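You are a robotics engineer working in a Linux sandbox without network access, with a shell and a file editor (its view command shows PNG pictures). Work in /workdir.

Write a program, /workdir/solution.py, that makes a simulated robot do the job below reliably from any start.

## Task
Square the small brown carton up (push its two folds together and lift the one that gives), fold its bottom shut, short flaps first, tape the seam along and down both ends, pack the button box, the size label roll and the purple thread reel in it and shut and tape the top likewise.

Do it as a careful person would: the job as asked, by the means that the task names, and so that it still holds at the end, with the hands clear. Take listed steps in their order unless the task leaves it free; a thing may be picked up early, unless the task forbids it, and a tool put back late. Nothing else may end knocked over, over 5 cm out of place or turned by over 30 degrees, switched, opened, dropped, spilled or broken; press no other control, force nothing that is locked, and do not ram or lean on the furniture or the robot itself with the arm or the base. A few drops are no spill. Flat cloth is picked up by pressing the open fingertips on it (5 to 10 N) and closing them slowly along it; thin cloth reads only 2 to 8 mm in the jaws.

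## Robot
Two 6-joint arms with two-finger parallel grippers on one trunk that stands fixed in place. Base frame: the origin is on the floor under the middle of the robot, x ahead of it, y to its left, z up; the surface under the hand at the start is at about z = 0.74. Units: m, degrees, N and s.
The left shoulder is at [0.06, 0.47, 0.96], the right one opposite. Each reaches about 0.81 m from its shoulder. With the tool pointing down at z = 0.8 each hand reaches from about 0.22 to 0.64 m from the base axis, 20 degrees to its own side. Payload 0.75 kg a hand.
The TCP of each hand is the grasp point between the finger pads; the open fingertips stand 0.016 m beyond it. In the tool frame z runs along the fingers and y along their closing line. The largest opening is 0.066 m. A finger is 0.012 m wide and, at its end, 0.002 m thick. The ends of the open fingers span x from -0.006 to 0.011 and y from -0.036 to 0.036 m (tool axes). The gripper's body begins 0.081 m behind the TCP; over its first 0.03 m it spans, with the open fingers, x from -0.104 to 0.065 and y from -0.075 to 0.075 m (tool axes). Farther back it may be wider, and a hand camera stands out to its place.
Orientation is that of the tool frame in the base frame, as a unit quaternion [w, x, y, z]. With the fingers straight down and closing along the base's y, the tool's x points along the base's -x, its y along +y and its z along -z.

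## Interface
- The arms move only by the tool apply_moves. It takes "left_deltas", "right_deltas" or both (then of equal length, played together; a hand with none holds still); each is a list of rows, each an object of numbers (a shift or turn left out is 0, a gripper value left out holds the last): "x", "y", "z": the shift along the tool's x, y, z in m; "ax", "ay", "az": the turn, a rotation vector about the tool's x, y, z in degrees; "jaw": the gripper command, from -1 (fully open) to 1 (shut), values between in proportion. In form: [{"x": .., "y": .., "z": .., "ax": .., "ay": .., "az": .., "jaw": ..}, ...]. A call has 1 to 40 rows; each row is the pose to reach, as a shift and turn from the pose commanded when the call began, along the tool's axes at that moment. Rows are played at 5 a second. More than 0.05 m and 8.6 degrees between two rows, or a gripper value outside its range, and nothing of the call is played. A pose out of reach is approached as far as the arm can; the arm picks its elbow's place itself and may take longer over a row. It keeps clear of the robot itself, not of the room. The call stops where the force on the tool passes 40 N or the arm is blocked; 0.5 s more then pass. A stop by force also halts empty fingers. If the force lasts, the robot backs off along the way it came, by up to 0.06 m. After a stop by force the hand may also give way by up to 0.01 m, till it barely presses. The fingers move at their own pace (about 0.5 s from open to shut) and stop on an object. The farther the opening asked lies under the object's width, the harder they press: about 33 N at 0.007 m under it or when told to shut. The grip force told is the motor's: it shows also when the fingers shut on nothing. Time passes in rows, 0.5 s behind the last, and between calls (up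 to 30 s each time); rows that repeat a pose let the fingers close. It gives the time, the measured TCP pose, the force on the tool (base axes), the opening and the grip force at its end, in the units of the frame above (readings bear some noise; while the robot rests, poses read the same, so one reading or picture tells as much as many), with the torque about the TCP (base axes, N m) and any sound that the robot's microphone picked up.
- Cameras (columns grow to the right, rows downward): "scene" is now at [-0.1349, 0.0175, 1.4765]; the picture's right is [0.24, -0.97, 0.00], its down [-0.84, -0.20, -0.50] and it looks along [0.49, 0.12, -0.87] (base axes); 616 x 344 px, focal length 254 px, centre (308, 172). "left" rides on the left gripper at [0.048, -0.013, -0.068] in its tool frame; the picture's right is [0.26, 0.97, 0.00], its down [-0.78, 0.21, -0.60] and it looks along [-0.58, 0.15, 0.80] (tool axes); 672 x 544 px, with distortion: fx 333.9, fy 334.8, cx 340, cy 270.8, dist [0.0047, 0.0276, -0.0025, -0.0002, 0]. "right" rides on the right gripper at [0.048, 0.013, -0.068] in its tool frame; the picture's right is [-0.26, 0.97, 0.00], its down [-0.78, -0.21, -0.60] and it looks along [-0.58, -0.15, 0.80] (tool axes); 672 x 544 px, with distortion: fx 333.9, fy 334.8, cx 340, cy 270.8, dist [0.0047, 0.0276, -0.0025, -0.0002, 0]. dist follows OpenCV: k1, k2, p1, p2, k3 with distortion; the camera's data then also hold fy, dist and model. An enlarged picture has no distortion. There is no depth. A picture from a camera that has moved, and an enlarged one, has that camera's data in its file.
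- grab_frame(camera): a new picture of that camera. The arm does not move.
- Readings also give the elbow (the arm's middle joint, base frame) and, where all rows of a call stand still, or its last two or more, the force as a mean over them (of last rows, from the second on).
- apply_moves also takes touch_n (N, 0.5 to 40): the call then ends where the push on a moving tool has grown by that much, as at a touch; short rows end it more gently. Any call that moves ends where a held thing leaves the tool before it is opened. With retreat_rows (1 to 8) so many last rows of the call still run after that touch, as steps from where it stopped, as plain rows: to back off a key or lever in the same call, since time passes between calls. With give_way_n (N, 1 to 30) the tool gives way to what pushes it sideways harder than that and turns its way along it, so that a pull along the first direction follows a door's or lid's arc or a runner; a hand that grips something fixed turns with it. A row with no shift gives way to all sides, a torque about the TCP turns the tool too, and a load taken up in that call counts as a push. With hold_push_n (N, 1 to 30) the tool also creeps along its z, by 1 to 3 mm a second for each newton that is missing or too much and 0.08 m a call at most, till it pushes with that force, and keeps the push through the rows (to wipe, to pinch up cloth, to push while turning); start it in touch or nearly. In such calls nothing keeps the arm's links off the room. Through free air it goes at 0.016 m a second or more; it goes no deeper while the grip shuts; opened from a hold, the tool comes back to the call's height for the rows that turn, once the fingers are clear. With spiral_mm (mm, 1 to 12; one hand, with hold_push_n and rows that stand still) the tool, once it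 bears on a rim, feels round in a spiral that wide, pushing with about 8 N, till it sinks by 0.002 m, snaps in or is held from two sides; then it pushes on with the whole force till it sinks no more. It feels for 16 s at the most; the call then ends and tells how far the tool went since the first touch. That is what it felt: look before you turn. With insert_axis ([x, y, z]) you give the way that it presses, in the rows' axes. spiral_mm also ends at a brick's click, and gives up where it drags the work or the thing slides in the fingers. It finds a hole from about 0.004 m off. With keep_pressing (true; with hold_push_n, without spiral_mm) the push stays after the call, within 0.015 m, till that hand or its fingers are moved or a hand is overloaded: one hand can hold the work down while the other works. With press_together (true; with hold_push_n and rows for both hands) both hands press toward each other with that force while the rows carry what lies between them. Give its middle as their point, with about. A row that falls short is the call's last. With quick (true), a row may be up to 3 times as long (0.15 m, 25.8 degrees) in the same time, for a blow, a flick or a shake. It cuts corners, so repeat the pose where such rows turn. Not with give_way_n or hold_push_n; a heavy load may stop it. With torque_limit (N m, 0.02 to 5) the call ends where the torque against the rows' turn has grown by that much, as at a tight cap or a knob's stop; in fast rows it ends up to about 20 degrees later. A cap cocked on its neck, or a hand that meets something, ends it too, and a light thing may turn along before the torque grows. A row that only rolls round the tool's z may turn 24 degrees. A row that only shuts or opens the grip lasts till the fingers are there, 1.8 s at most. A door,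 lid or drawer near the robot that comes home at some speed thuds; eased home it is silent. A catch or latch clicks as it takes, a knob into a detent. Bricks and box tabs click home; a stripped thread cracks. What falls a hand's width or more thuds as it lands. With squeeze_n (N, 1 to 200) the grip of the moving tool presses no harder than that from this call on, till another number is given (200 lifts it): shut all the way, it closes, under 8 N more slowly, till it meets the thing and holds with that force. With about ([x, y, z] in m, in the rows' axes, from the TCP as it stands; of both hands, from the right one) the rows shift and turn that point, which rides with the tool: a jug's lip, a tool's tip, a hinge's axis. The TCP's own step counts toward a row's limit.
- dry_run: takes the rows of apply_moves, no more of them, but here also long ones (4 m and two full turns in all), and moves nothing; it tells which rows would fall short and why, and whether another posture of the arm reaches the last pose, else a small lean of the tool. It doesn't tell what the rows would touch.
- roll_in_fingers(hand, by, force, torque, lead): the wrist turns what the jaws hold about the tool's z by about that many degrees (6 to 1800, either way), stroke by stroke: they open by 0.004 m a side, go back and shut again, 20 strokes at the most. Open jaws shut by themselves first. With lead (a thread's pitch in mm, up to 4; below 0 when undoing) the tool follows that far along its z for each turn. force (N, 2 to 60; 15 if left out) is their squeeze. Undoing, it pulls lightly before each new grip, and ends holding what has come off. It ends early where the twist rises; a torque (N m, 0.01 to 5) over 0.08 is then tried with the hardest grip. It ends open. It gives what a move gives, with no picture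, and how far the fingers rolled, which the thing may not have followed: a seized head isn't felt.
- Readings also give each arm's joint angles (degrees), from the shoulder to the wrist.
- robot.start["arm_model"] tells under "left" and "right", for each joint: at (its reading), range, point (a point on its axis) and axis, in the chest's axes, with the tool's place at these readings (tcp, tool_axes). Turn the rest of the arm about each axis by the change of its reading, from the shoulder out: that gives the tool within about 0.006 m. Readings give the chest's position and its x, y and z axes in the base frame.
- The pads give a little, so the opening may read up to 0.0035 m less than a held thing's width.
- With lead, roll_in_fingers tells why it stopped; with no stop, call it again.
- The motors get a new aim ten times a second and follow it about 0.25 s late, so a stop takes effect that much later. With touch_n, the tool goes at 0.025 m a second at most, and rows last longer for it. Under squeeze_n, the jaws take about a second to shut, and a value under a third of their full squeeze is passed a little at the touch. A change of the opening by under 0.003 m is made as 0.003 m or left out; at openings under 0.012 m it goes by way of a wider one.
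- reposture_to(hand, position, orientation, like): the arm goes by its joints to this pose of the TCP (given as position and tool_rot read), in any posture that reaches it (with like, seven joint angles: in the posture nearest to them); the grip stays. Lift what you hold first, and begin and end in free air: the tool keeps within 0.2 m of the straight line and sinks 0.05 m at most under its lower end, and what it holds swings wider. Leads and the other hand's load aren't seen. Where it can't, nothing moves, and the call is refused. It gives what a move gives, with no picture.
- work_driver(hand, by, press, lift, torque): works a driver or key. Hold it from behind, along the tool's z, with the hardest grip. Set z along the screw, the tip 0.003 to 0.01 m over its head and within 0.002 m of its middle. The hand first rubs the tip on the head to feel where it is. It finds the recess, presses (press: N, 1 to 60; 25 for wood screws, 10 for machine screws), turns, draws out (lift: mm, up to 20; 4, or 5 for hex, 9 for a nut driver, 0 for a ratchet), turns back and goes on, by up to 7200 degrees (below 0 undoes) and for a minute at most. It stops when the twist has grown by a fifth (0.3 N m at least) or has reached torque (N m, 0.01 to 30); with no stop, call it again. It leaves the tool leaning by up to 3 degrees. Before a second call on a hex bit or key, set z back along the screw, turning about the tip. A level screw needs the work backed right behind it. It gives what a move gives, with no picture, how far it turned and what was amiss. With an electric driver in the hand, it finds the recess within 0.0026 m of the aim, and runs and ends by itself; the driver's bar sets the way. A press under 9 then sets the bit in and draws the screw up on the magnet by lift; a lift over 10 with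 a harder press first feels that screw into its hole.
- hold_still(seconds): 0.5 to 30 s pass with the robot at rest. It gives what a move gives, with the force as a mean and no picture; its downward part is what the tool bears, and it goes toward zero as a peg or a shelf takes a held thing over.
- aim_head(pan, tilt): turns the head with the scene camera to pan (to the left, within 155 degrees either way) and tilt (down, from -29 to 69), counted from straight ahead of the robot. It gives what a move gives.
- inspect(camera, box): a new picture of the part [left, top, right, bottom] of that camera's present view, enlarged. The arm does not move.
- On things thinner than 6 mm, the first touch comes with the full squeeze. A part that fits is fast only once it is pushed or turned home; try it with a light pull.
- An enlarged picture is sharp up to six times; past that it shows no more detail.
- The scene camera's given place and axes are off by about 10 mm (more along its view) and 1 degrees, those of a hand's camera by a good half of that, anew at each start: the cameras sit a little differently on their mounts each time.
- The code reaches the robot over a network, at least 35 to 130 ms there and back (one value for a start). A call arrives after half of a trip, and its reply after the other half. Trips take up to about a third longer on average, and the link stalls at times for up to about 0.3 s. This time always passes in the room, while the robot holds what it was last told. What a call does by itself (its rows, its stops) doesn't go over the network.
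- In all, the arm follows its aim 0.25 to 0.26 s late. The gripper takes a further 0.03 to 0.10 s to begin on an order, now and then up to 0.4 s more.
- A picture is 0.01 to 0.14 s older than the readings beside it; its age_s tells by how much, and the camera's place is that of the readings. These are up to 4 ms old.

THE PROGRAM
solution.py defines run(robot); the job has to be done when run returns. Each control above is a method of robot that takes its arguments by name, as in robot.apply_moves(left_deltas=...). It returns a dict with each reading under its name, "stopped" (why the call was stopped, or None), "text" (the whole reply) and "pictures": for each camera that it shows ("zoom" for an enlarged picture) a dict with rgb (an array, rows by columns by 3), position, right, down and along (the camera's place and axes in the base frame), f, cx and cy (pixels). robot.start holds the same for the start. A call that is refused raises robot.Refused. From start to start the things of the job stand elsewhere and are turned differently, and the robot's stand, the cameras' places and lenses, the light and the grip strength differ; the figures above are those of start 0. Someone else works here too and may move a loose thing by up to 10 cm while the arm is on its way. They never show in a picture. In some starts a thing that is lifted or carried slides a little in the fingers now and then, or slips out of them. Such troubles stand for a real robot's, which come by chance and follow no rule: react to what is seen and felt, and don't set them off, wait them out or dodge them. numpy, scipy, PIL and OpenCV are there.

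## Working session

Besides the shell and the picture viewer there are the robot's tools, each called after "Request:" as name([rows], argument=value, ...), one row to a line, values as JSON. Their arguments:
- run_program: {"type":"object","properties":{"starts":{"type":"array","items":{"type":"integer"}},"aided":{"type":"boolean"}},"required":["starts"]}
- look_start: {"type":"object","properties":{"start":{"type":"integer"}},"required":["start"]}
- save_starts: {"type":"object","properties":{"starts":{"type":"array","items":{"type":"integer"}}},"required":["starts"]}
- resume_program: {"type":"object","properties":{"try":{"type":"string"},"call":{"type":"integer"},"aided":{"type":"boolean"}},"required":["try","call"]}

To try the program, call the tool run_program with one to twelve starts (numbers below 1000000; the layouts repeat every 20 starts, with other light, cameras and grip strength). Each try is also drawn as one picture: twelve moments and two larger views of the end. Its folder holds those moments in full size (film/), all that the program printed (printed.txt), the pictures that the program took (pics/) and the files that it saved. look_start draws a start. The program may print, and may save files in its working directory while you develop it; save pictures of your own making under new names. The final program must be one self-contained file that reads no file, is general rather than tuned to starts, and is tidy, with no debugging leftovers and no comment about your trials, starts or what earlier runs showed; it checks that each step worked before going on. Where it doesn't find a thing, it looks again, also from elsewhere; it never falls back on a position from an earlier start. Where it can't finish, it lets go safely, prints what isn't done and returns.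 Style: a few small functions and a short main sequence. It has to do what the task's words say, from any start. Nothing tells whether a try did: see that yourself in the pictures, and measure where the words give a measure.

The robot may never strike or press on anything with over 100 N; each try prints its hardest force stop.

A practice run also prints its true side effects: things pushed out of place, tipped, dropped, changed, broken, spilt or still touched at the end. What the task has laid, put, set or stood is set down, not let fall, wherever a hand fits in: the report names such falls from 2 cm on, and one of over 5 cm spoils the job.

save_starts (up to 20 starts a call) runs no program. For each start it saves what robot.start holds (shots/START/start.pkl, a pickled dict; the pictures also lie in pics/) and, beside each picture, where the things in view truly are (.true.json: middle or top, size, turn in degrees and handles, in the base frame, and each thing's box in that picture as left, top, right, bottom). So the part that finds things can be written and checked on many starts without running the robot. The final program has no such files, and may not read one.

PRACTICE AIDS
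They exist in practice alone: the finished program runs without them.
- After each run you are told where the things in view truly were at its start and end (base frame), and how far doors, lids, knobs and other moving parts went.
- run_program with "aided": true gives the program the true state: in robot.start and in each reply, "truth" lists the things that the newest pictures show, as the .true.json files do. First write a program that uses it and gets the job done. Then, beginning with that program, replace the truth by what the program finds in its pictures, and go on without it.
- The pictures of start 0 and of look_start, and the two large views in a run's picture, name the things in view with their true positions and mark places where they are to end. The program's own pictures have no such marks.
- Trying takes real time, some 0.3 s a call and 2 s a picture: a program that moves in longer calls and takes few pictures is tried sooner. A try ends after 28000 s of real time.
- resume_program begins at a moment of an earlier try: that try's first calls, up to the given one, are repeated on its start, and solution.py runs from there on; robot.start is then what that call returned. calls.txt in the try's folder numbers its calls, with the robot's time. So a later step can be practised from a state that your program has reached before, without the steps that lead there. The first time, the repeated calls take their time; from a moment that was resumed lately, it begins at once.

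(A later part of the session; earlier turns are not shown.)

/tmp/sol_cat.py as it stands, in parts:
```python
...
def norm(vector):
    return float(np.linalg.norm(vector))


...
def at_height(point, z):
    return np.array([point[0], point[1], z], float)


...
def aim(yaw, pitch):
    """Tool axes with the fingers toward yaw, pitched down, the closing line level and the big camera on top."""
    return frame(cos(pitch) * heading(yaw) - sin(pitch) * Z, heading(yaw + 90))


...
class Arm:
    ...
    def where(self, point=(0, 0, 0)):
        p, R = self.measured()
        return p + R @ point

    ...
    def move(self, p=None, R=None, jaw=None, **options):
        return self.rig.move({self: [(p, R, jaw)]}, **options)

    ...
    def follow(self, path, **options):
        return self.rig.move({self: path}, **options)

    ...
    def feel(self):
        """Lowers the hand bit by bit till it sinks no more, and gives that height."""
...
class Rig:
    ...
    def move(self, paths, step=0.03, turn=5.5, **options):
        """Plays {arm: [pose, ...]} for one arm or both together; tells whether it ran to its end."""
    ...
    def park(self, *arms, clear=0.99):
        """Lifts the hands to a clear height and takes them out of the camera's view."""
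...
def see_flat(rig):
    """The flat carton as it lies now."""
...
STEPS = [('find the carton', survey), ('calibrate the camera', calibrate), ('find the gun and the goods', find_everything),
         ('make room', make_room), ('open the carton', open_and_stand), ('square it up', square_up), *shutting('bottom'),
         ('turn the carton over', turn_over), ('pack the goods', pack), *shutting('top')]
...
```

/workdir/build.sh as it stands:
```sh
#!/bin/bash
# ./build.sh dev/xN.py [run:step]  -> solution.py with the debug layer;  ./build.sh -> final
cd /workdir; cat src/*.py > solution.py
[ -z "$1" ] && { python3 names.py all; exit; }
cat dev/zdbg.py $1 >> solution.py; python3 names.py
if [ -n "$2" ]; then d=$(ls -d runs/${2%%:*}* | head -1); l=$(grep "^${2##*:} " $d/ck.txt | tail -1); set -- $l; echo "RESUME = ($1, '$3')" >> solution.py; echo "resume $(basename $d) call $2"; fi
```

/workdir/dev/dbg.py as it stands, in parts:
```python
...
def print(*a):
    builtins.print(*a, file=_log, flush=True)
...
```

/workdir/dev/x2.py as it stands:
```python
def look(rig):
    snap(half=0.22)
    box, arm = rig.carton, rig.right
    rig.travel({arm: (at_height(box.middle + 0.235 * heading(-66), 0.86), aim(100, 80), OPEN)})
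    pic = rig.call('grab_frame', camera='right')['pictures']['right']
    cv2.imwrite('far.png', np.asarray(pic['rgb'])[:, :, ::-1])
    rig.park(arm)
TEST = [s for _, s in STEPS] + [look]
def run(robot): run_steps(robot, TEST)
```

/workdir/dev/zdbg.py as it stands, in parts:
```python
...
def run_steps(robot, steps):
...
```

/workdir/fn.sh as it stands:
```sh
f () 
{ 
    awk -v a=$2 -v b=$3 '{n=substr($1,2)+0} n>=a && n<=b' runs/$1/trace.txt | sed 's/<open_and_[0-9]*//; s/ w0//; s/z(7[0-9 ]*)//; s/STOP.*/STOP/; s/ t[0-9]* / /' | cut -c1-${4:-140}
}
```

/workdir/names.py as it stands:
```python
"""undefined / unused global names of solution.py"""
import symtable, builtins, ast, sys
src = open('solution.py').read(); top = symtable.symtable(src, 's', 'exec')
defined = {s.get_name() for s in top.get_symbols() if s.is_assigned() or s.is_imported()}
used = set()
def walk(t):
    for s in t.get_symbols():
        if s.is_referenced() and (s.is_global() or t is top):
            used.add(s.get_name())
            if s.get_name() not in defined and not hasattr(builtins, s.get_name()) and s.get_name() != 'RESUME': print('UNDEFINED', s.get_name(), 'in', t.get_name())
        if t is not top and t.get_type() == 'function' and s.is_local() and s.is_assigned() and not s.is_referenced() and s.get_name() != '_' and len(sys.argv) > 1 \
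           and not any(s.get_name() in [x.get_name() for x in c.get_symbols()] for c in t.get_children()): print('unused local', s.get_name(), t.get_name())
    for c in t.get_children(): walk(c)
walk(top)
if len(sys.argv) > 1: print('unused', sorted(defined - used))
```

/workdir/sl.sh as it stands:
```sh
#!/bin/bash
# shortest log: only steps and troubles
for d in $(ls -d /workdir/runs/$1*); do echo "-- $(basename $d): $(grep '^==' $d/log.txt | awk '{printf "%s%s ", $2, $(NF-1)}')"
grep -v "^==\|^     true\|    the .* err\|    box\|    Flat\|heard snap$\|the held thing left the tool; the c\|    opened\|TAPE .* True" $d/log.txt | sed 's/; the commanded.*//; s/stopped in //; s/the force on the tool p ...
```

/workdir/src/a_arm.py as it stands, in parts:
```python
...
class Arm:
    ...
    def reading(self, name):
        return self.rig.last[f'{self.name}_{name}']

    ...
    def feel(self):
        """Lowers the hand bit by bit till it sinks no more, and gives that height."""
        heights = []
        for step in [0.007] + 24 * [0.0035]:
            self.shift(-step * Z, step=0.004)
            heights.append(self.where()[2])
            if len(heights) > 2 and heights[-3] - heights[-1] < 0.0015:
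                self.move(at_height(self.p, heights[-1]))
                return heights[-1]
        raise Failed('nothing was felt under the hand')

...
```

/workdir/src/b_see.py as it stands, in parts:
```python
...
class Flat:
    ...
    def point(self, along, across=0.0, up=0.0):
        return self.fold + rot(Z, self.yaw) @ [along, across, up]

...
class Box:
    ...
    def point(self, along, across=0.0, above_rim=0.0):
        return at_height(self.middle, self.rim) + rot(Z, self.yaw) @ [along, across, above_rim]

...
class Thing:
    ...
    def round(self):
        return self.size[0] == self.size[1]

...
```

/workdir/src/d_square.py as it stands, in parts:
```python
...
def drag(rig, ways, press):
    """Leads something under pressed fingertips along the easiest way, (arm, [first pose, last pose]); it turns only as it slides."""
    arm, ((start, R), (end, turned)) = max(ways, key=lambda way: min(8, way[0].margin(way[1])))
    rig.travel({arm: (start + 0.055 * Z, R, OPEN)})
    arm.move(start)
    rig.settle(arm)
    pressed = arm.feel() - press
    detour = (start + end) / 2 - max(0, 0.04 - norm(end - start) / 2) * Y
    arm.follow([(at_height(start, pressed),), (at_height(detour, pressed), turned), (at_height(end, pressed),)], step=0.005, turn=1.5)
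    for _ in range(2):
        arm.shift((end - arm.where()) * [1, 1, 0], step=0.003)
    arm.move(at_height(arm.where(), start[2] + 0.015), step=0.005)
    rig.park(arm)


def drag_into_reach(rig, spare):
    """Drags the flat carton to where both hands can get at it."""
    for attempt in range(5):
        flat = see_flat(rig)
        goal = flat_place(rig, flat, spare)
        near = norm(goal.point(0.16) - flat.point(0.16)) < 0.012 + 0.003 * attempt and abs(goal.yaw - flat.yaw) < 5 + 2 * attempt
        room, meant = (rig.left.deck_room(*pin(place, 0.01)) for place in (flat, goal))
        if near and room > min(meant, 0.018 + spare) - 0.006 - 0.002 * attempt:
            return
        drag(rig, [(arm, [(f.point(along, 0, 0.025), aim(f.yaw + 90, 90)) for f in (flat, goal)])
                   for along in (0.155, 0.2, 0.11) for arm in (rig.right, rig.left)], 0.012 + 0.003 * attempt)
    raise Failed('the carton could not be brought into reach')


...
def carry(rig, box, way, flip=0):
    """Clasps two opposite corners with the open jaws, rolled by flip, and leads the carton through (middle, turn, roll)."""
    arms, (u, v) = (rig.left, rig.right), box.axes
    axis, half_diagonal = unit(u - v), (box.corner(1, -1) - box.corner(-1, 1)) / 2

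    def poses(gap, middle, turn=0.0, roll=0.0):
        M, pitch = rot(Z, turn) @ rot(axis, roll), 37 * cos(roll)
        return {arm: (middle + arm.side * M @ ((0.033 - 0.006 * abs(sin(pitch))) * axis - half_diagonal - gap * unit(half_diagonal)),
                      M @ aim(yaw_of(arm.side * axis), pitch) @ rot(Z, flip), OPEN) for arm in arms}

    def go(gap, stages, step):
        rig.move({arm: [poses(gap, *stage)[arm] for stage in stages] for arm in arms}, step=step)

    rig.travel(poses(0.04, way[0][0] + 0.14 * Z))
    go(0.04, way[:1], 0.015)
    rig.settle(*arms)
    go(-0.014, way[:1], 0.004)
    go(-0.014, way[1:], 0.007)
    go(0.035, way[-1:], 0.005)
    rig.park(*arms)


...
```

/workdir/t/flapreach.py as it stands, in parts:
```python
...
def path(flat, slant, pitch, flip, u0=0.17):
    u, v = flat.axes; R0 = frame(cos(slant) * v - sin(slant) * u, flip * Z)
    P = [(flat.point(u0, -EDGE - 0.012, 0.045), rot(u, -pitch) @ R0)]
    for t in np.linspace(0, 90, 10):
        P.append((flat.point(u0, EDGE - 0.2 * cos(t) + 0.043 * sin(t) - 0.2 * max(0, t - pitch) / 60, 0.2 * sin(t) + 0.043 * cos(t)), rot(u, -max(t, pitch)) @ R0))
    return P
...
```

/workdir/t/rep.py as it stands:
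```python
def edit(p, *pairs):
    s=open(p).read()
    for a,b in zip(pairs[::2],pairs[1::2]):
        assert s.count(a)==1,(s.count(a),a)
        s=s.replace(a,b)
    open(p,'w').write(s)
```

```bash
cd /workdir && cat > t/drags.py <<'EOF'
import sys,glob,re,os,numpy as np
out=[]
for pre in sys.argv[1:]:
  for f in sorted(glob.glob('/workdir/runs/%s*/trace.txt'%pre)):
    T=open(f).read().split('\n')
    v=lambda l,k: np.array(re.search(k+r'\((.*?)\)',l)[1].split(),float)
    for i,l in enumerate(T):
        if re.search(r' drag\d+<drag_into',l) and re.search(r' feel\d+<drag',T[i-1]):
            side=l.split()[3][1]; p0=v(T[i-1],r'\|. '); p1=v(l,r'\|. '); sh=np.array([60,470 if side=='L' else -470])
            e=v(l,' e'); F=v(l,' F')
            out.append((np.hypot(*(p0[:2]-sh)),'%s %s r %3.0f>%3.0f moved %3.0f feel %s ez %2.0f F %s lag %2.0f %s'%(f.split('/')[-2][:3]+f.split('/')[-2][9:].rjust(4),side,np.hypot(*(p0[:2]-sh)),np.hypot(*(p1[:2]-sh)),np.hypot(*(p1-p0)[:2]),[(int(v(k,' e')[2]),int(v(k,' F')[2])) for k in T[i-3:i-1]],e[2],F.astype(int),np.hypot(*e[:2]),'STOP' if 'STOP' in l else '')))
for r,s in sorted(out)[::int(os.environ.get('S',1))]: print(s)
EOF
python3 t/drags.py 097 099 107 108 110
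```

```text
099 112 R r 363>448 moved  92 feel [(4, 13), (7, 21)] ez 12 F [-10 -12  21] lag 13 
110 152 R r 364>446 moved  89 feel [(5, 17), (9, 25)] ez 12 F [ -9 -11  21] lag 12 
097  72 R r 365>446 moved  89 feel [(6, 18), (9, 26)] ez 12 F [ -9 -11  20] lag 12 
110 153 R r 366>367 moved   1 feel [(3, 14), (6, 23)] ez 12 F [4 2 2] lag 80 STOP
099 132 R r 366>446 moved  87 feel [(5, 16), (9, 24)] ez 12 F [-10 -11  19] lag 12 
110 153 R r 367>371 moved   5 feel [(3, 8), (6, 16)] ez 15 F [4 2 1] lag 78 STOP
099 133 R r 367>445 moved  81 feel [(0, 10), (4, 16)] ez 11 F [-13 -12  24] lag 12 
099 113 R r 367>445 moved  81 feel [(4, 10), (8, 21)] ez 12 F [-11 -11  22] lag  9 
108  93 R r 370>447 moved  81 feel [(2, 8), (5, 18)] ez 12 F [-11 -12  21] lag 10 
110 153 R r 371>371 moved   0 feel [(3, 12), (6, 21)] ez 18 F [-3 -1  2] lag 78 STOP
110 153 R r 371>371 moved   1 feel [(-1, 8), (3, 16)] ez 21 F [-2 -1  2] lag 78 STOP
110 153 R r 373>374 moved   1 feel [(2, 15), (6, 22)] ez 24 F [-2 -1  2] lag 75 STOP
097  43 R r 395>469 moved  89 feel [(4, 14), (7, 20)] ez 11 F [-12  -4  19] lag 16 
097  48 R r 399>485 moved  86 feel [(4, 10), (7, 17)] ez 11 F [-12  -8  17] lag  6 
099 134 R r 403>455 moved  55 feel [(4, 10), (7, 17)] ez 11 F [-14  -7  21] lag  7 
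099 114 R r 407>455 moved  52 feel [(5, 12), (8, 18)] ez 11 F [-15  -6  21] lag  7 
108  54 R r 407>457 moved  53 feel [(4, 10), (7, 16)] ez 12 F [-16  -7  24] lag  7 
110 154 R r 407>457 moved  53 feel [(3, 12), (6, 18)] ez 12 F [-15  -6  22] lag  8 
110 155 R r 408>500 moved  98 feel [(5, 14), (9, 21)] ez 12 F [-14  -8  19] lag 12 
097  55 R r 408>502 moved 100 feel [(4, 12), (7, 17)] ez 12 F [-14  -9  19] lag 11 
097  54 R r 408>457 moved  53 feel [(4, 11), (7, 15)] ez 11 F [-14  -6  22] lag  8 
099 115 R r 409>501 moved  97 feel [(5, 12), (8, 20)] ez 12 F [-13  -8  18] lag 12 
097  56 R r 413>467 moved  62 feel [(3, 10), (6, 16)] ez 12 F [-14  -5  21] lag 12 
110 156 R r 413>467 moved  62 feel [(3, 10), (6, 16)] ez 12 F [-15  -5  22] lag 12 
107 204 R r 425>484 moved  69 feel [(6, 12), (9, 19)] ez 11 F [-14  -5  17] lag 17 
097  30 R r 426>469 moved  48 feel [(4, 11), (7, 14)] ez 12 F [-13  -8  19] lag  8 
110 150 R r 426>470 moved  49 feel [(4, 10), (7, 15)] ez 12 F [-12  -6  19] lag  9 
107 202 R r 458>545 moved  93 feel [(6, 13), (9, 18)] ez 11 F [-14 -11  16] lag 13 
108 202 R r 458>547 moved  94 feel [(3, 9), (6, 15)] ez 12 F [-15 -12  17] lag 14 
110 158 R r 479>507 moved  33 feel [(3, 8), (7, 14)] ez 12 F [-13 -12  20] lag  4 
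097  58 R r 482>506 moved  29 feel [(4, 9), (7, 14)] ez 12 F [-12 -11  15] lag  5 
108  58 R r 482>508 moved  31 feel [(3, 8), (6, 13)] ez 12 F [-12 -10  16] lag  5 
099 117 R r 512>515 moved  14 feel [(3, 9), (7, 12)] ez 12 F [ -8 -10  13] lag 14 
110 157 R r 513>516 moved  13 feel [(4, 11), (7, 16)] ez 12 F [ -9 -11  16] lag 13 
097  29 R r 514>553 moved  48 feel [(6, 9), (10, 12)] ez 11 F [-14 -11  12] lag 12 
```

```bash
cd /workdir && python3 - <<'EOF'
import sys; sys.path.insert(0,'t'); from rep import edit
edit('src/d_square.py','''    """Leads something under pressed fingertips along the easiest way, (arm, [first pose, last pose]); it turns only as it slides."""
    arm,''','''    """Leads something under pressed fingertips along the easiest way, (arm, [first pose, last pose]); tells whether the hand got through."""
    def pressed(p):
        # the arm is stiffer near its shoulder
        return at_height(p, top - press * min(1, norm((p - arm.shoulder)[:2]) / 0.43) ** 2)

    arm,''',
'''    pressed = arm.feel() - press
    detour = (start + end) / 2 - max(0, 0.04 - norm(end - start) / 2) * Y
    arm.follow([(at_height(start, pressed),), (at_height(detour, pressed), turned), (at_height(end, pressed),)], step=0.005, turn=1.5)
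    for _ in range(2):
''','''    top = arm.feel()
    # it turns only as it slides
    detour = (start + end) / 2 - max(0, 0.04 - norm(end - start) / 2) * Y
    through = arm.follow([(pressed(start),), (pressed(detour), turned), (pressed(end),)], step=0.005, turn=1.5)
    for _ in range(2 * through):
''',
'''    arm.move(at_height(arm.where(), start[2] + 0.015), step=0.005)
    rig.park(arm)
''','''    arm.move(at_height(arm.where(), start[2] + 0.015), step=0.005)
    rig.park(arm)
    return through
''',
'''    for attempt in range(5):
        flat = see_flat(rig)
        goal''','''    press = 0.012
    for attempt in range(6):
        flat = see_flat(rig)
        goal''',
'''        drag(rig, [(arm, [(f.point(along, 0, 0.025), aim(f.yaw + 90, 90)) for f in (flat, goal)])
                   for along in (0.155, 0.2, 0.11) for arm in (rig.right, rig.left)], 0.012 + 0.003 * attempt)
''','''        ways = [(arm, [(f.point(along, 0, 0.025), aim(f.yaw + 90, 90)) for f in (flat, goal)])
                for along in (0.155, 0.2, 0.11) for arm in (rig.right, rig.left)]
        press *= 1.15 if drag(rig, ways, press) else 0.7
''')
EOF
grep -n "drag(" src/*.py; cat > dev/x7.py <<'EOF'
TEST = [s for _, s in STEPS][:6]
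def run(robot): run_steps(robot, TEST)
EOF
./build.sh dev/x7.py
```

```text
src/d_square.py:24:def drag(rig, ways, press):
src/d_square.py:57:        press *= 1.15 if drag(rig, ways, press) else 0.7
```

Request:
run_program(starts=[153,172,173,163], aided=true)

```text
start 153: the program ran to its end; ended at 336 s after 183 calls; force stops 0; side effects: none; picture: runs/111_start153/film.png
truly, at the start (base frame, m): small brown carton middle [0.361, -0.241, 0.742], turned -73.0 degrees; button box middle [0.572, 0.003, 0.756], turned -18.0 degrees; small brown carton inside top [0.321, -0.253, 0.808], turned -73.0 degrees; size label roll middle [0.294, -0.04, 0.755], turned -21.0 degrees; purple thread reel middle [0.391, -0.043, 0.769], turned -178.0 degrees; green thumb knob middle [0.349, 0.11, 0.757], turned -90.0 degrees; blue thumb knob middle [0.401, 0.11, 0.757], turned -90.0 degrees; yellow thumb knob middle [0.453, 0.11, 0.757], turned -90.0 degrees; tension spring middle [0.349, 0.16, 0.757], turned -90.0 degrees; small brown carton back wall middle [0.4, -0.365, 0.75], turned to 178.0 degrees (shut 90.0, open 0.0); small brown carton back bottom flap middle [0.322, -0.389, 0.75], turned to 0.0 degrees (shut 90.0, open 0.0); tension spring middle [0.401, 0.16, 0.757], turned -90.0 degrees; spring peg board middle [0.427, 0.135, 0.747], turned -90.0 degrees; tension spring middle [0.453, 0.16, 0.757], turned -90.0 degrees; red thumb knob middle [0.505, 0.11, 0.757], turned -90.0 degrees; small brown carton back top flap middle [0.478, -0.341, 0.75], turned to 0.0 degrees (shut 90.0, open 0.0)
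truly, at the end (base frame, m): small brown carton middle [0.314, -0.169, 0.854], turned -124.0 degrees; button box middle [0.572, 0.003, 0.756], turned -18.0 degrees; small brown carton inside top [0.369, -0.206, 0.896], turned -124.0 degrees; size label roll middle [0.437, -0.026, 0.755], turned -119.0 degrees; purple thread reel middle [0.326, 0.004, 0.769], turned 102.0 degrees; small brown carton right bottom flap middle [0.319, -0.28, 0.931], turned to 1.1 degrees (shut 90.0, open 0.0); eyelet bar middle [0.362, 0.34, 0.75], turned -88.0 degrees; small brown carton right wall middle [0.319, -0.281, 0.854], turned to 95.7 degrees (shut 90.0, open 0.0); red tape gun middle [0.404, -0.568, 0.769], turned 10.0 degrees; small brown carton back bottom flap middle [0.431, -0.231, 0.935], turned to 0.1 degrees (shut 90.0, open 0.0); tension spring middle [0.349, 0.16, 0.757], turned -90.0 degrees; tension spring middle [0.401, 0.16, 0.757], turned -90.0 degrees; small brown carton right top flap middle [0.319, -0.281, 0.777], turned to -0.1 degrees (shut 90.0, open 0.0); small brown carton front bottom flap middle [0.314, -0.169, 0.935], turned to -0.0 degrees (shut 90.0, open 0.0); green thumb knob middle [0.349, 0.11, 0.757], turned -90.0 degrees; disc peg board middle [0.427, 0.545, 0.753], turned -90.0 degrees
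truly, parts that move: small brown carton back wall turns from 90 (shut) to 0 (open) degrees: 178 at the start, 46.5 to 178 on the way, 84.3 at the end; small brown carton back bottom flap turns from 90 (shut) to 0 (open) degrees: 0 at the start, -0.9 to 0.3 on the way, 0.1 at the end; small brown carton back top flap turns from 90 (shut) to 0 (open) degrees: 0 at the start, -1.5 to 1 on the way, 0.8 at the end; small brown carton front bottom flap turns from 90 (shut) to 0 (open) degrees: 0 at the start, -1.1 to 0.1 on the way, -0 at the end; small brown carton left wall turns from 90 (shut) to 0 (open) degrees: 2 at the start, 2 to 133.5 on the way, 95.7 at the end; small brown carton left bottom flap turns from 90 (shut) to 0 (open) degrees: 0 at the start, 0 to 0.4 on the way, 0.4 at the end; small brown carton front top flap turns from 90 (shut) to 0 (open) degrees: 0 at the start, 0 to 0.9 on the way, 0.2 at the end; small brown carton left top flap turns from 90 (shut) to 0 (open) degrees: 0 at the start, 0 to 0 on the way, 0 at the end

start 172: the program ran to its end; ended at 281 s after 156 calls; force stops 1, the hardest at 45 N; side effects: none; picture: runs/111_start172/film.png
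truly, at the start (base frame, m): small brown carton middle [0.387, -0.248, 0.742], turned -98.0 degrees; button box middle [0.328, 0.02, 0.756], turned -165.0 degrees; small brown carton inside top [0.346, -0.243, 0.808], turned -98.0 degrees; size label roll middle [0.367, -0.063, 0.755], turned 95.0 degrees; purple thread reel middle [0.52, -0.057, 0.769], turned -29.0 degrees; green thumb knob middle [0.399, 0.11, 0.757], turned -90.0 degrees; small brown carton left bottom flap middle [0.315, -0.208, 0.748], turned to 0.0 degrees (shut 90.0, open 0.0); small brown carton front bottom flap middle [0.307, -0.237, 0.742], turned to 0.0 degrees (shut 90.0, open 0.0); small brown carton back wall middle [0.369, -0.377, 0.75], turned to 178.0 degrees (shut 90.0, open 0.0); small brown carton left wall middle [0.391, -0.219, 0.748], turned to 2.0 degrees (shut 90.0, open 0.0); blue thumb knob middle [0.451, 0.11, 0.757], turned -90.0 degrees; small brown carton back bottom flap middle [0.289, -0.366, 0.75], turned to 0.0 degrees (shut 90.0, open 0.0); small brown carton back top flap middle [0.45, -0.388, 0.75], turned to 0.0 degrees (shut 90.0, open 0.0); yellow thumb knob middle [0.503, 0.11, 0.757], turned -90.0 degrees; spring peg board middle [0.477, 0.135, 0.747], turned -90.0 degrees; red tape gun middle [0.462, -0.558, 0.769], turned 5.0 degrees
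truly, at the end (base frame, m): small brown carton middle [0.374, -0.154, 0.854], turned -127.0 degrees; button box middle [0.328, 0.02, 0.756], turned -165.0 degrees; small brown carton inside top [0.428, -0.194, 0.896], turned -127.0 degrees; size label roll middle [0.534, 0.009, 0.755], turned 120.0 degrees; purple thread reel middle [0.52, -0.056, 0.769], turned -28.0 degrees; small brown carton right bottom flap middle [0.373, -0.265, 0.931], turned to 0.6 degrees (shut 90.0, open 0.0); eyelet bar middle [0.412, 0.34, 0.75], turned -88.0 degrees; small brown carton right wall middle [0.373, -0.266, 0.854], turned to 96.0 degrees (shut 90.0, open 0.0); red tape gun middle [0.462, -0.558, 0.769], turned 5.0 degrees; tension spring middle [0.399, 0.16, 0.757], turned -90.0 degrees; small brown carton back bottom flap middle [0.488, -0.223, 0.935], turned to 0.7 degrees (shut 90.0, open 0.0); tension spring middle [0.451, 0.16, 0.757], turned -90.0 degrees; small brown carton right top flap middle [0.373, -0.266, 0.777], turned to -0.0 degrees (shut 90.0, open 0.0); green thumb knob middle [0.399, 0.11, 0.757], turned -90.0 degrees; small brown carton front bottom flap middle [0.374, -0.154, 0.935], turned to -0.2 degrees (shut 90.0, open 0.0); disc peg board middle [0.477, 0.545, 0.753], turned -90.0 degrees
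truly, parts that move: small brown carton left bottom flap turns from 90 (shut) to 0 (open) degrees: 0 at the start, 0 to 1.1 on the way, 1 at the end; small brown carton front bottom flap turns from 90 (shut) to 0 (open) degrees: 0 at the start, -1.5 to 0.1 on the way, -0.2 at the end; small brown carton back wall turns from 90 (shut) to 0 (open) degrees: 178 at the start, 45.9 to 178 on the way, 84 at the end; small brown carton left wall turns from 90 (shut) to 0 (open) degrees: 2 at the start, 2 to 134.1 on the way, 96 at the end; small brown carton back bottom flap turns from 90 (shut) to 0 (open) degrees: 0 at the start, -2.5 to 0.7 on the way, 0.7 at the end; small brown carton back top flap turns from 90 (shut) to 0 (open) degrees: 0 at the start, -0.1 to 0.2 on the way, 0.2 at the end; small brown carton front top flap turns from 90 (shut) to 0 (open) degrees: 0 at the start, 0 to 1.4 on the way, 0.2 at the end; small brown carton left top flap turns from 90 (shut) to 0 (open) degrees: 0 at the start, -0.2 to 0 on the way, -0.2 at the end

start 173: the program ran to its end; ended at 332 s after 189 calls; force stops 0; side effects: none; picture: runs/111_start173/film.png
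truly, at the start (base frame, m): small brown carton middle [0.361, -0.241, 0.742], turned -73.0 degrees; button box middle [0.572, 0.003, 0.756], turned -18.0 degrees; small brown carton inside top [0.321, -0.253, 0.808], turned -73.0 degrees; size label roll middle [0.294, -0.04, 0.755], turned -21.0 degrees; purple thread reel middle [0.391, -0.043, 0.769], turned -178.0 degrees; green thumb knob middle [0.349, 0.11, 0.757], turned -90.0 degrees; blue thumb knob middle [0.401, 0.11, 0.757], turned -90.0 degrees; small brown carton back bottom flap middle [0.322, -0.389, 0.75], turned to 0.0 degrees (shut 90.0, open 0.0); tension spring middle [0.349, 0.16, 0.757], turned -90.0 degrees; small brown carton back wall middle [0.4, -0.365, 0.75], turned to 178.0 degrees (shut 90.0, open 0.0); tension spring middle [0.401, 0.16, 0.757], turned -90.0 degrees; yellow thumb knob middle [0.453, 0.11, 0.757], turned -90.0 degrees; red tape gun middle [0.404, -0.568, 0.769], turned 10.0 degrees; spring peg board middle [0.427, 0.135, 0.747], turned -90.0 degrees; small brown carton back top flap middle [0.478, -0.341, 0.75], turned to 0.0 degrees (shut 90.0, open 0.0); tension spring middle [0.453, 0.16, 0.757], turned -90.0 degrees
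truly, at the end (base frame, m): small brown carton middle [0.314, -0.163, 0.854], turned -126.0 degrees; button box middle [0.572, 0.003, 0.756], turned -18.0 degrees; small brown carton inside top [0.368, -0.202, 0.896], turned -126.0 degrees; size label roll middle [0.436, -0.022, 0.755], turned 52.0 degrees; purple thread reel middle [0.33, 0.005, 0.769], turned 120.0 degrees; small brown carton right bottom flap middle [0.314, -0.276, 0.931], turned to -0.1 degrees (shut 90.0, open 0.0); eyelet bar middle [0.362, 0.34, 0.75], turned -88.0 degrees; small brown carton right wall middle [0.314, -0.276, 0.854], turned to 95.1 degrees (shut 90.0, open 0.0); red tape gun middle [0.404, -0.568, 0.769], turned 10.0 degrees; small brown carton back bottom flap middle [0.429, -0.232, 0.935], turned to -0.2 degrees (shut 90.0, open 0.0); tension spring middle [0.349, 0.16, 0.757], turned -90.0 degrees; tension spring middle [0.401, 0.16, 0.757], turned -90.0 degrees; small brown carton right top flap middle [0.314, -0.276, 0.777], turned to -0.0 degrees (shut 90.0, open 0.0); small brown carton front bottom flap middle [0.314, -0.163, 0.935], turned to 0.2 degrees (shut 90.0, open 0.0); disc peg board middle [0.427, 0.545, 0.753], turned -90.0 degrees; green thumb knob middle [0.349, 0.11, 0.757], turned -90.0 degrees
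truly, parts that move: small brown carton back bottom flap turns from 90 (shut) to 0 (open) degrees: 0 at the start, -2.1 to 0 on the way, -0.2 at the end; small brown carton back wall turns from 90 (shut) to 0 (open) degrees: 178 at the start, 47 to 178 on the way, 84.9 at the end; small brown carton back top flap turns from 90 (shut) to 0 (open) degrees: 0 at the start, -1.5 to 0.3 on the way, 0.3 at the end; small brown carton front bottom flap turns from 90 (shut) to 0 (open) degrees: 0 at the start, -0.1 to 1.1 on the way, 0.2 at the end; small brown carton left bottom flap turns from 90 (shut) to 0 (open) degrees: 0 at the start, -0.1 to 0.4 on the way, -0.1 at the end; small brown carton left wall turns from 90 (shut) to 0 (open) degrees: 2 at the start, 2 to 133 on the way, 95.1 at the end; small brown carton front top flap turns from 90 (shut) to 0 (open) degrees: 0 at the start, -2.3 to 1.1 on the way, 0.2 at the end; small brown carton left top flap turns from 90 (shut) to 0 (open) degrees: 0 at the start, 0 to 0 on the way, 0 at the end

start 163: the program ran to its end; ended at 250 s after 138 calls; force stops 0; side effects: none; picture: runs/111_start163/film.png
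truly, at the start (base frame, m): small brown carton middle [0.347, -0.129, 0.742], turned -100.0 degrees; button box middle [0.437, 0.129, 0.756], turned 27.0 degrees; small brown carton inside top [0.306, -0.122, 0.808], turned -100.0 degrees; size label roll middle [0.311, 0.056, 0.755], turned 44.0 degrees; purple thread reel middle [0.454, 0.019, 0.769], turned 68.0 degrees; small brown carton back wall middle [0.326, -0.258, 0.75], turned to 178.0 degrees (shut 90.0, open 0.0); small brown carton back top flap middle [0.406, -0.271, 0.75], turned to 0.0 degrees (shut 90.0, open 0.0); small brown carton left wall middle [0.352, -0.1, 0.748], turned to 2.0 degrees (shut 90.0, open 0.0); small brown carton front top flap middle [0.428, -0.143, 0.742], turned to 0.0 degrees (shut 90.0, open 0.0); small brown carton left top flap middle [0.429, -0.113, 0.748], turned to 0.0 degrees (shut 90.0, open 0.0); small brown carton back bottom flap middle [0.246, -0.244, 0.75], turned to 0.0 degrees (shut 90.0, open 0.0); small brown carton front bottom flap middle [0.267, -0.116, 0.742], turned to 0.0 degrees (shut 90.0, open 0.0); small brown carton left bottom flap middle [0.276, -0.087, 0.748], turned to 0.0 degrees (shut 90.0, open 0.0); green thumb knob middle [0.349, 0.21, 0.757], turned -90.0 degrees; blue thumb knob middle [0.401, 0.21, 0.757], turned -90.0 degrees; carton leaflet middle [0.639, -0.16, 0.873], turned -91.0 degrees
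truly, at the end (base frame, m): small brown carton middle [0.314, -0.123, 0.854], turned -126.0 degrees; button box middle [0.437, 0.129, 0.756], turned 27.0 degrees; small brown carton inside top [0.368, -0.162, 0.896], turned -126.0 degrees; size label roll middle [0.311, 0.056, 0.755], turned 44.0 degrees; purple thread reel middle [0.454, 0.019, 0.769], turned 68.0 degrees; small brown carton right bottom flap middle [0.315, -0.236, 0.931], turned to 1.2 degrees (shut 90.0, open 0.0); tension spring middle [0.349, 0.26, 0.757], turned -90.0 degrees; eyelet bar middle [0.362, 0.44, 0.75], turned -88.0 degrees; tension spring middle [0.401, 0.26, 0.757], turned -90.0 degrees; green thumb knob middle [0.349, 0.21, 0.757], turned -90.0 degrees; blue thumb knob middle [0.401, 0.21, 0.757], turned -90.0 degrees; small brown carton right wall middle [0.314, -0.236, 0.854], turned to 94.3 degrees (shut 90.0, open 0.0); tension spring middle [0.453, 0.26, 0.757], turned -90.0 degrees; red tape gun middle [0.461, -0.48, 0.769], turned 11.0 degrees; spring peg board middle [0.427, 0.235, 0.747], turned -90.0 degrees; yellow t-shirt middle [0.436, -0.707, 0.763], its own corners (two of the hem, then the upper outer ends) [[0.347, -0.727, 0.742], [0.417, -0.786, 0.755], [0.491, -0.795, 0.751], [0.401, -0.606, 0.741]], the middle of its top edge [0.543, -0.74, 0.754], 24% lying open
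truly, parts that move: small brown carton back wall turns from 90 (shut) to 0 (open) degrees: 178 at the start, 47.9 to 178 on the way, 85.7 at the end; small brown carton back top flap turns from 90 (shut) to 0 (open) degrees: 0 at the start, -0.3 to 0.2 on the way, 0.2 at the end; small brown carton left wall turns from 90 (shut) to 0 (open) degrees: 2 at the start, 2 to 132.1 on the way, 94.3 at the end; small brown carton front top flap turns from 90 (shut) to 0 (open) degrees: 0 at the start, 0 to 1.3 on the way, 0.1 at the end; small brown carton left top flap turns from 90 (shut) to 0 (open) degrees: 0 at the start, 0 to 0 on the way, 0 at the end; small brown carton back bottom flap turns from 90 (shut) to 0 (open) degrees: 0 at the start, -1.5 to 0 on the way, -0.3 at the end; small brown carton front bottom flap turns from 90 (shut) to 0 (open) degrees: 0 at the start, -1.2 to 0.1 on the way, -0.7 at the end; small brown carton left bottom flap turns from 90 (shut) to 0 (open) degrees: 0 at the start, -2.5 to 2 on the way, -1.2 at the end
```

```bash
cd /workdir && ./sl.sh 111 | grep -v "cal "; python3 t/drags.py 111; . ./fn.sh; n=$(grep -m1 "STOP stopped in row [0-9]* (.*force" runs/111_start172/trace.txt | cut -d' ' -f1 | tr -d '#'); f 111_start172 $((n-5)) $((n+4)) 170
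```

```text
-- 111_start153: 0#0 1#7 2#38 3#47 4#93 5#163 end#182 
    drag
-- 111_start163: 0#0 1#8 2#39 3#47 4#48 5#119 end#137 
    drag
-- 111_start172: 0#0 1#7 2#38 3#46 4#68 5#137 end#155 
    drag
  #100 STOP row 1 (right hand): force at 45 N 
-- 111_start173: 0#0 1#7 2#38 3#54 4#100 5#169 end#188 
    drag
  #122 SHORT left hand : row 1 (row 1: the arm would meet the robot's body; short by 0.005 m and 0.0 degrees)
  #132 SHORT left hand : row 2 (row 2: the arm would meet the robot's body; short by 0.009 m and 1.0 degrees)
  #137 SHORT left hand : row 1 (row 1: the arm would meet the robot's body; short by 0.011 m and 0.0 degrees)
111 172 R r 366>448 moved  89 feel [(3, 8), (6, 16)] ez 12 F [ -9 -12  22] lag 11 
111 153 R r 368>446 moved  81 feel [(3, 14), (7, 21)] ez 11 F [-12 -11  24] lag 11 
111 173 R r 369>447 moved  81 feel [(4, 10), (8, 20)] ez 11 F [-11 -10  22] lag 11 
111 163 R r 395>467 moved  89 feel [(8, 15), (11, 20)] ez 12 F [-12  -4  16] lag 13 
#95 feel236<lift_fold1014 |R (347 -375 777) e(-1 0 -2) F(-3 1 6) w66
#96 feel236<lift_fold1014 |R (347 -375 775) e(-1 0 -1) F(-3 1 7) w66
#97 feel236<lift_fold1014 |R (347 -375 771) e(-1 -1 -1) F(-3 0 6) w66
#98 feel236<lift_fold1014 |R (348 -375 768) e(0 -1 0) F(-6 -3 13) w65
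#99 feel236<lift_fold1014 |R (348 -376 768) e(0 -1 3) F(-11 -10 23) w64
#100 feel236<lift_fold1014 |R (347 -376 769) e(0 -1 7) F(-2 -1 0) w65 STOP
#101 feel239<lift_fold1014 |R (347 -376 769) e(0 0 0) F(-1 0 -3) w66
#102 feel236<pin_ledge997 |L (304 -174 751) e(-1 0 -2) F(-5 20 8)
#103 feel236<pin_ledge997 |L (305 -176 751) e(-1 -2 1) F(-7 20 11)
#104 feel236<pin_ledge997 |L (305 -177 751) e(-1 -3 5) F(-6 16 12)
```

```bash
cd /workdir && python3 - <<'EOF'
import sys; sys.path.insert(0,'t'); from rep import edit
edit('src/a_arm.py','''            if len(heights) > 2 and heights[-3] - heights[-1] < 0.0015:
''','''            span = 1 if self.reading('ft_force')[2] > 18 else 2
            if len(heights) > span and heights[-1 - span] - heights[-1] < 0.0015:
''')
EOF
cat > t/forces.py <<'EOF'
import sys,glob,re,numpy as np,collections
D=collections.defaultdict(list)
for pre in sys.argv[1:]:
  for f in sorted(glob.glob('/workdir/runs/%s*/trace.txt'%pre)):
    for l in open(f):
        if 'ROLLER at' in l: continue
        for m in re.finditer(r'\|(.) \(.*?\) e\(.*?\) F\((.*?)\)',l):
            D[re.sub(r'\d+','',l.split()[2])+' '+m[1]].append((round(np.linalg.norm(np.array(m[2].split(),float))),f.split('/')[-2].replace('start','')+l.split()[0]))
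for k,v in sorted(D.items(),key=lambda kv:-max(kv[1])[0])[:16]:
    v.sort(reverse=True); print(k.ljust(26),len(v),' '.join('%d:%s'%x for x in v[:4]))
EOF
python3 t/forces.py 097 099 107 108 110 111
```

```text
go<carry L                 281 40:110_155#316 40:110_150#315 38:097_55#318 38:097_30#344
feel<lift_fold R           304 39:110_155#78 39:110_152#104 38:097_30#78 37:110_154#75
pin_ledge<lift_fold L      88 30:099_107#74 26:110_156#93 26:110_155#94 26:108_93#134
drag<drag_into R           195 30:108_54#59 30:099_133#103 29:111_153#105 27:111_173#112
lift_fold<open_and_ L      132 29:107_202#97 28:110_155#96 28:108_202#93 28:099_107#76
go<carry R                 281 28:110_155#320 28:110_150#319 27:107_202#322 26:097_29#325
feel<drag R                226 28:097_72#113 26:110_152#83 25:110_153#100 25:099_132#113
hold_down<hold_shut L      258 27:110_157#567 27:110_150#558 26:110_155#543 26:099_115#541
settle<pick_up L           182 27:097_59#432 25:108_93#502 24:097_59#430 23:111_173#61
creep<pin_ledge L          264 26:111_173#138 24:111_173#142 24:111_153#138 24:099_113#135
settle<hold_down L         339 26:097_72#793 24:110_159#262 24:099_111#256 23:110_159#261
settle<lift_fold L         121 25:099_112#96 24:111_173#122 24:110_152#97 24:108_93#120
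fold_long<fold_long R      390 25:108_93#620 25:097_48#502 24:110_156#490 24:097_72#731
let_up<tape_seam L         172 25:099_107#645 22:099_107#287 21:097_59#602 20:107_206#252
pick_up<pack R             325 25:097_72#646 23:110_158#420 23:108_58#411 23:097_72#486
settle<set_down R          291 25:097_72#569 24:099_132#92 24:097_72#566 23:099_132#64
```

```bash
cd /workdir && . ./fn.sh; f 110_start155 310 322 230; f 107_start204 300 325 230 | grep -A3 -B2 STOP
```

```text
#310 travel350<carry1166 |L (275 7 970) e(-2 1 -6) F(-4 6 1) w66 |R (384 -226 970) e(-3 -2 -6) F(-10 -3 0) w66
#311 go1164<carry1167 |L (273 8 830) e(-4 3 -6) F(0 -1 4) w66 |R (384 -226 832) e(-3 -2 -4) F(2 0 3) w66
#312 settle338<carry1168 |L (277 7 834) e(0 2 -2) F(-1 1 -7) w66 |R (385 -225 834) e(-2 -1 -2) F(-1 -2 -6) w66
#313 settle338<carry1168 |L (279 6 836) e(2 0 0) F(0 3 -7) w66 |R (386 -224 836) e(-1 0 0) F(-2 -2 -7) w66
#314 settle338<carry1168 |L (278 4 837) e(1 -1 1) F(6 -7 -6) w66
#315 settle338<carry1168 |L (277 5 836) e(0 0 0) F(6 -6 -4) w66
#316 go1164<carry1169 |L (301 -34 833) e(2 10 -3) F(-15 34 16) w66 |R (388 -203 836) e(23 -29 0) F(12 -19 2) w66 || (311 -179 854) y-28 t90 z(806 902) babof=90 fbof=90 lbof=90 lw=87 rbof=90
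#317 go1164<carry1170 |L (407 -38 934) e(8 12 -16) F(-14 21 -2) w66 |R (461 -218 946) e(20 -28 -4) F(-6 -13 1) w66 || (391 -180 963) y-38 t93 z(911 1014) babof=90 fbof=90 lbof=90 lw=87 rbof=90
#318 go1164<carry1170 |L (435 -37 920) e(19 15 -14) F(-10 17 3) w66 |R (439 -204 966) e(15 -16 0) F(-7 -10 5) w66 || (427 -174 898) y-91 t50 z(820 976) babof=90 fbof=90 lbof=90 lw=87 rbof=90
#319 go1164<carry1170 |L (435 -24 924) e(28 21 -13) F(15 -2 -3) w66 |R (393 -200 934) e(8 -11 -3) F(8 -5 -2) w66 || (463 -165 914) y-139 t94 z(859 969) babof=90 fbof=90 lbof=90 lw=87 rbof=90
#320 go1164<carry1170 |L (369 -20 813) e(26 17 7) F(-6 25 19) w66 |R (327 -195 806) e(7 -13 0) F(-8 -22 16) w66 || (396 -158 790) y-139 t90  babof=90 fbof=90 lbof=90 lw=87 rbof=90
#321 go1164<carry1171 |L (344 10 804) e(-3 -2 -2) F(6 -8 -6) w66 |R (319 -229 809) e(2 2 4) F(5 2 -6) w66 || (385 -156 790) y-135 t90  babof=90 fbof=90 lbof=90 lw=87 rbof=90
#322 park355<carry1172 |L (346 10 943) e(-2 -2 -3) F(2 -2 -4) w66 |R (316 -230 947) e(-1 1 2) F(0 0 -6) w66
#305 settle338<carry1167 |L (287 10 835) e(1 1 -1) F(1 1 -5) w66 |R (379 -228 836) e(0 -1 0) F(-1 -1 -5) w66
#306 settle338<carry1167 |L (287 10 836) e(0 0 0) F(-1 3 -6) w66
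#307 go1163<carry1168 |L (305 -31 835) e(1 10 -1) F(2 -3 -1) w66 |R (383 -205 835) e(22 -29 -1) F(1 1 -1) w66 || (381 -68 854) y147 t90 z(806 902) babof=90 fbof=90 lbof=90 lw=87 rbof=90 STOP
#308 go1163<carry1169 |L (395 -37 938) e(3 12 -10) F(-16 22 -2) w66 |R (456 -217 948) e(20 -28 0) F(-4 -11 0) w66 || (467 -81 960) y142 t87 z(909 1012) babof=90 fbof=90 lbof=90 lw=87 rbof=90
#309 go1163<carry1169 |L (435 -36 927) e(19 17 -7) F(-10 17 3) w66 |R (435 -205 970) e(11 -17 4) F(-7 -10 4) w66 || (410 -77 997) y89 t130 z(921 1072) babof=90 fbof=90 lbof=90 lw=87 rbof=90
#310 go1163<carry1169 |L (435 -27 934) e(22 19 -6) F(14 -3 -2) w66 |R (397 -203 940) e(5 -13 0) F(8 -6 -1) w66 || (367 -74 914) y40 t85 z(860 969) babof=90 fbof=90 lbof=90 lw=87 rbof=90
```

```bash
cd /workdir && python3 - <<'EOF'
import sys; sys.path.insert(0,'t'); from rep import edit
edit('src/d_square.py',"    go(-0.014, way[:1], 0.004)\n","    go(-0.011, way[:1], 0.004)\n")
EOF
./build.sh dev/x2.py
```

```text
(no output)
```

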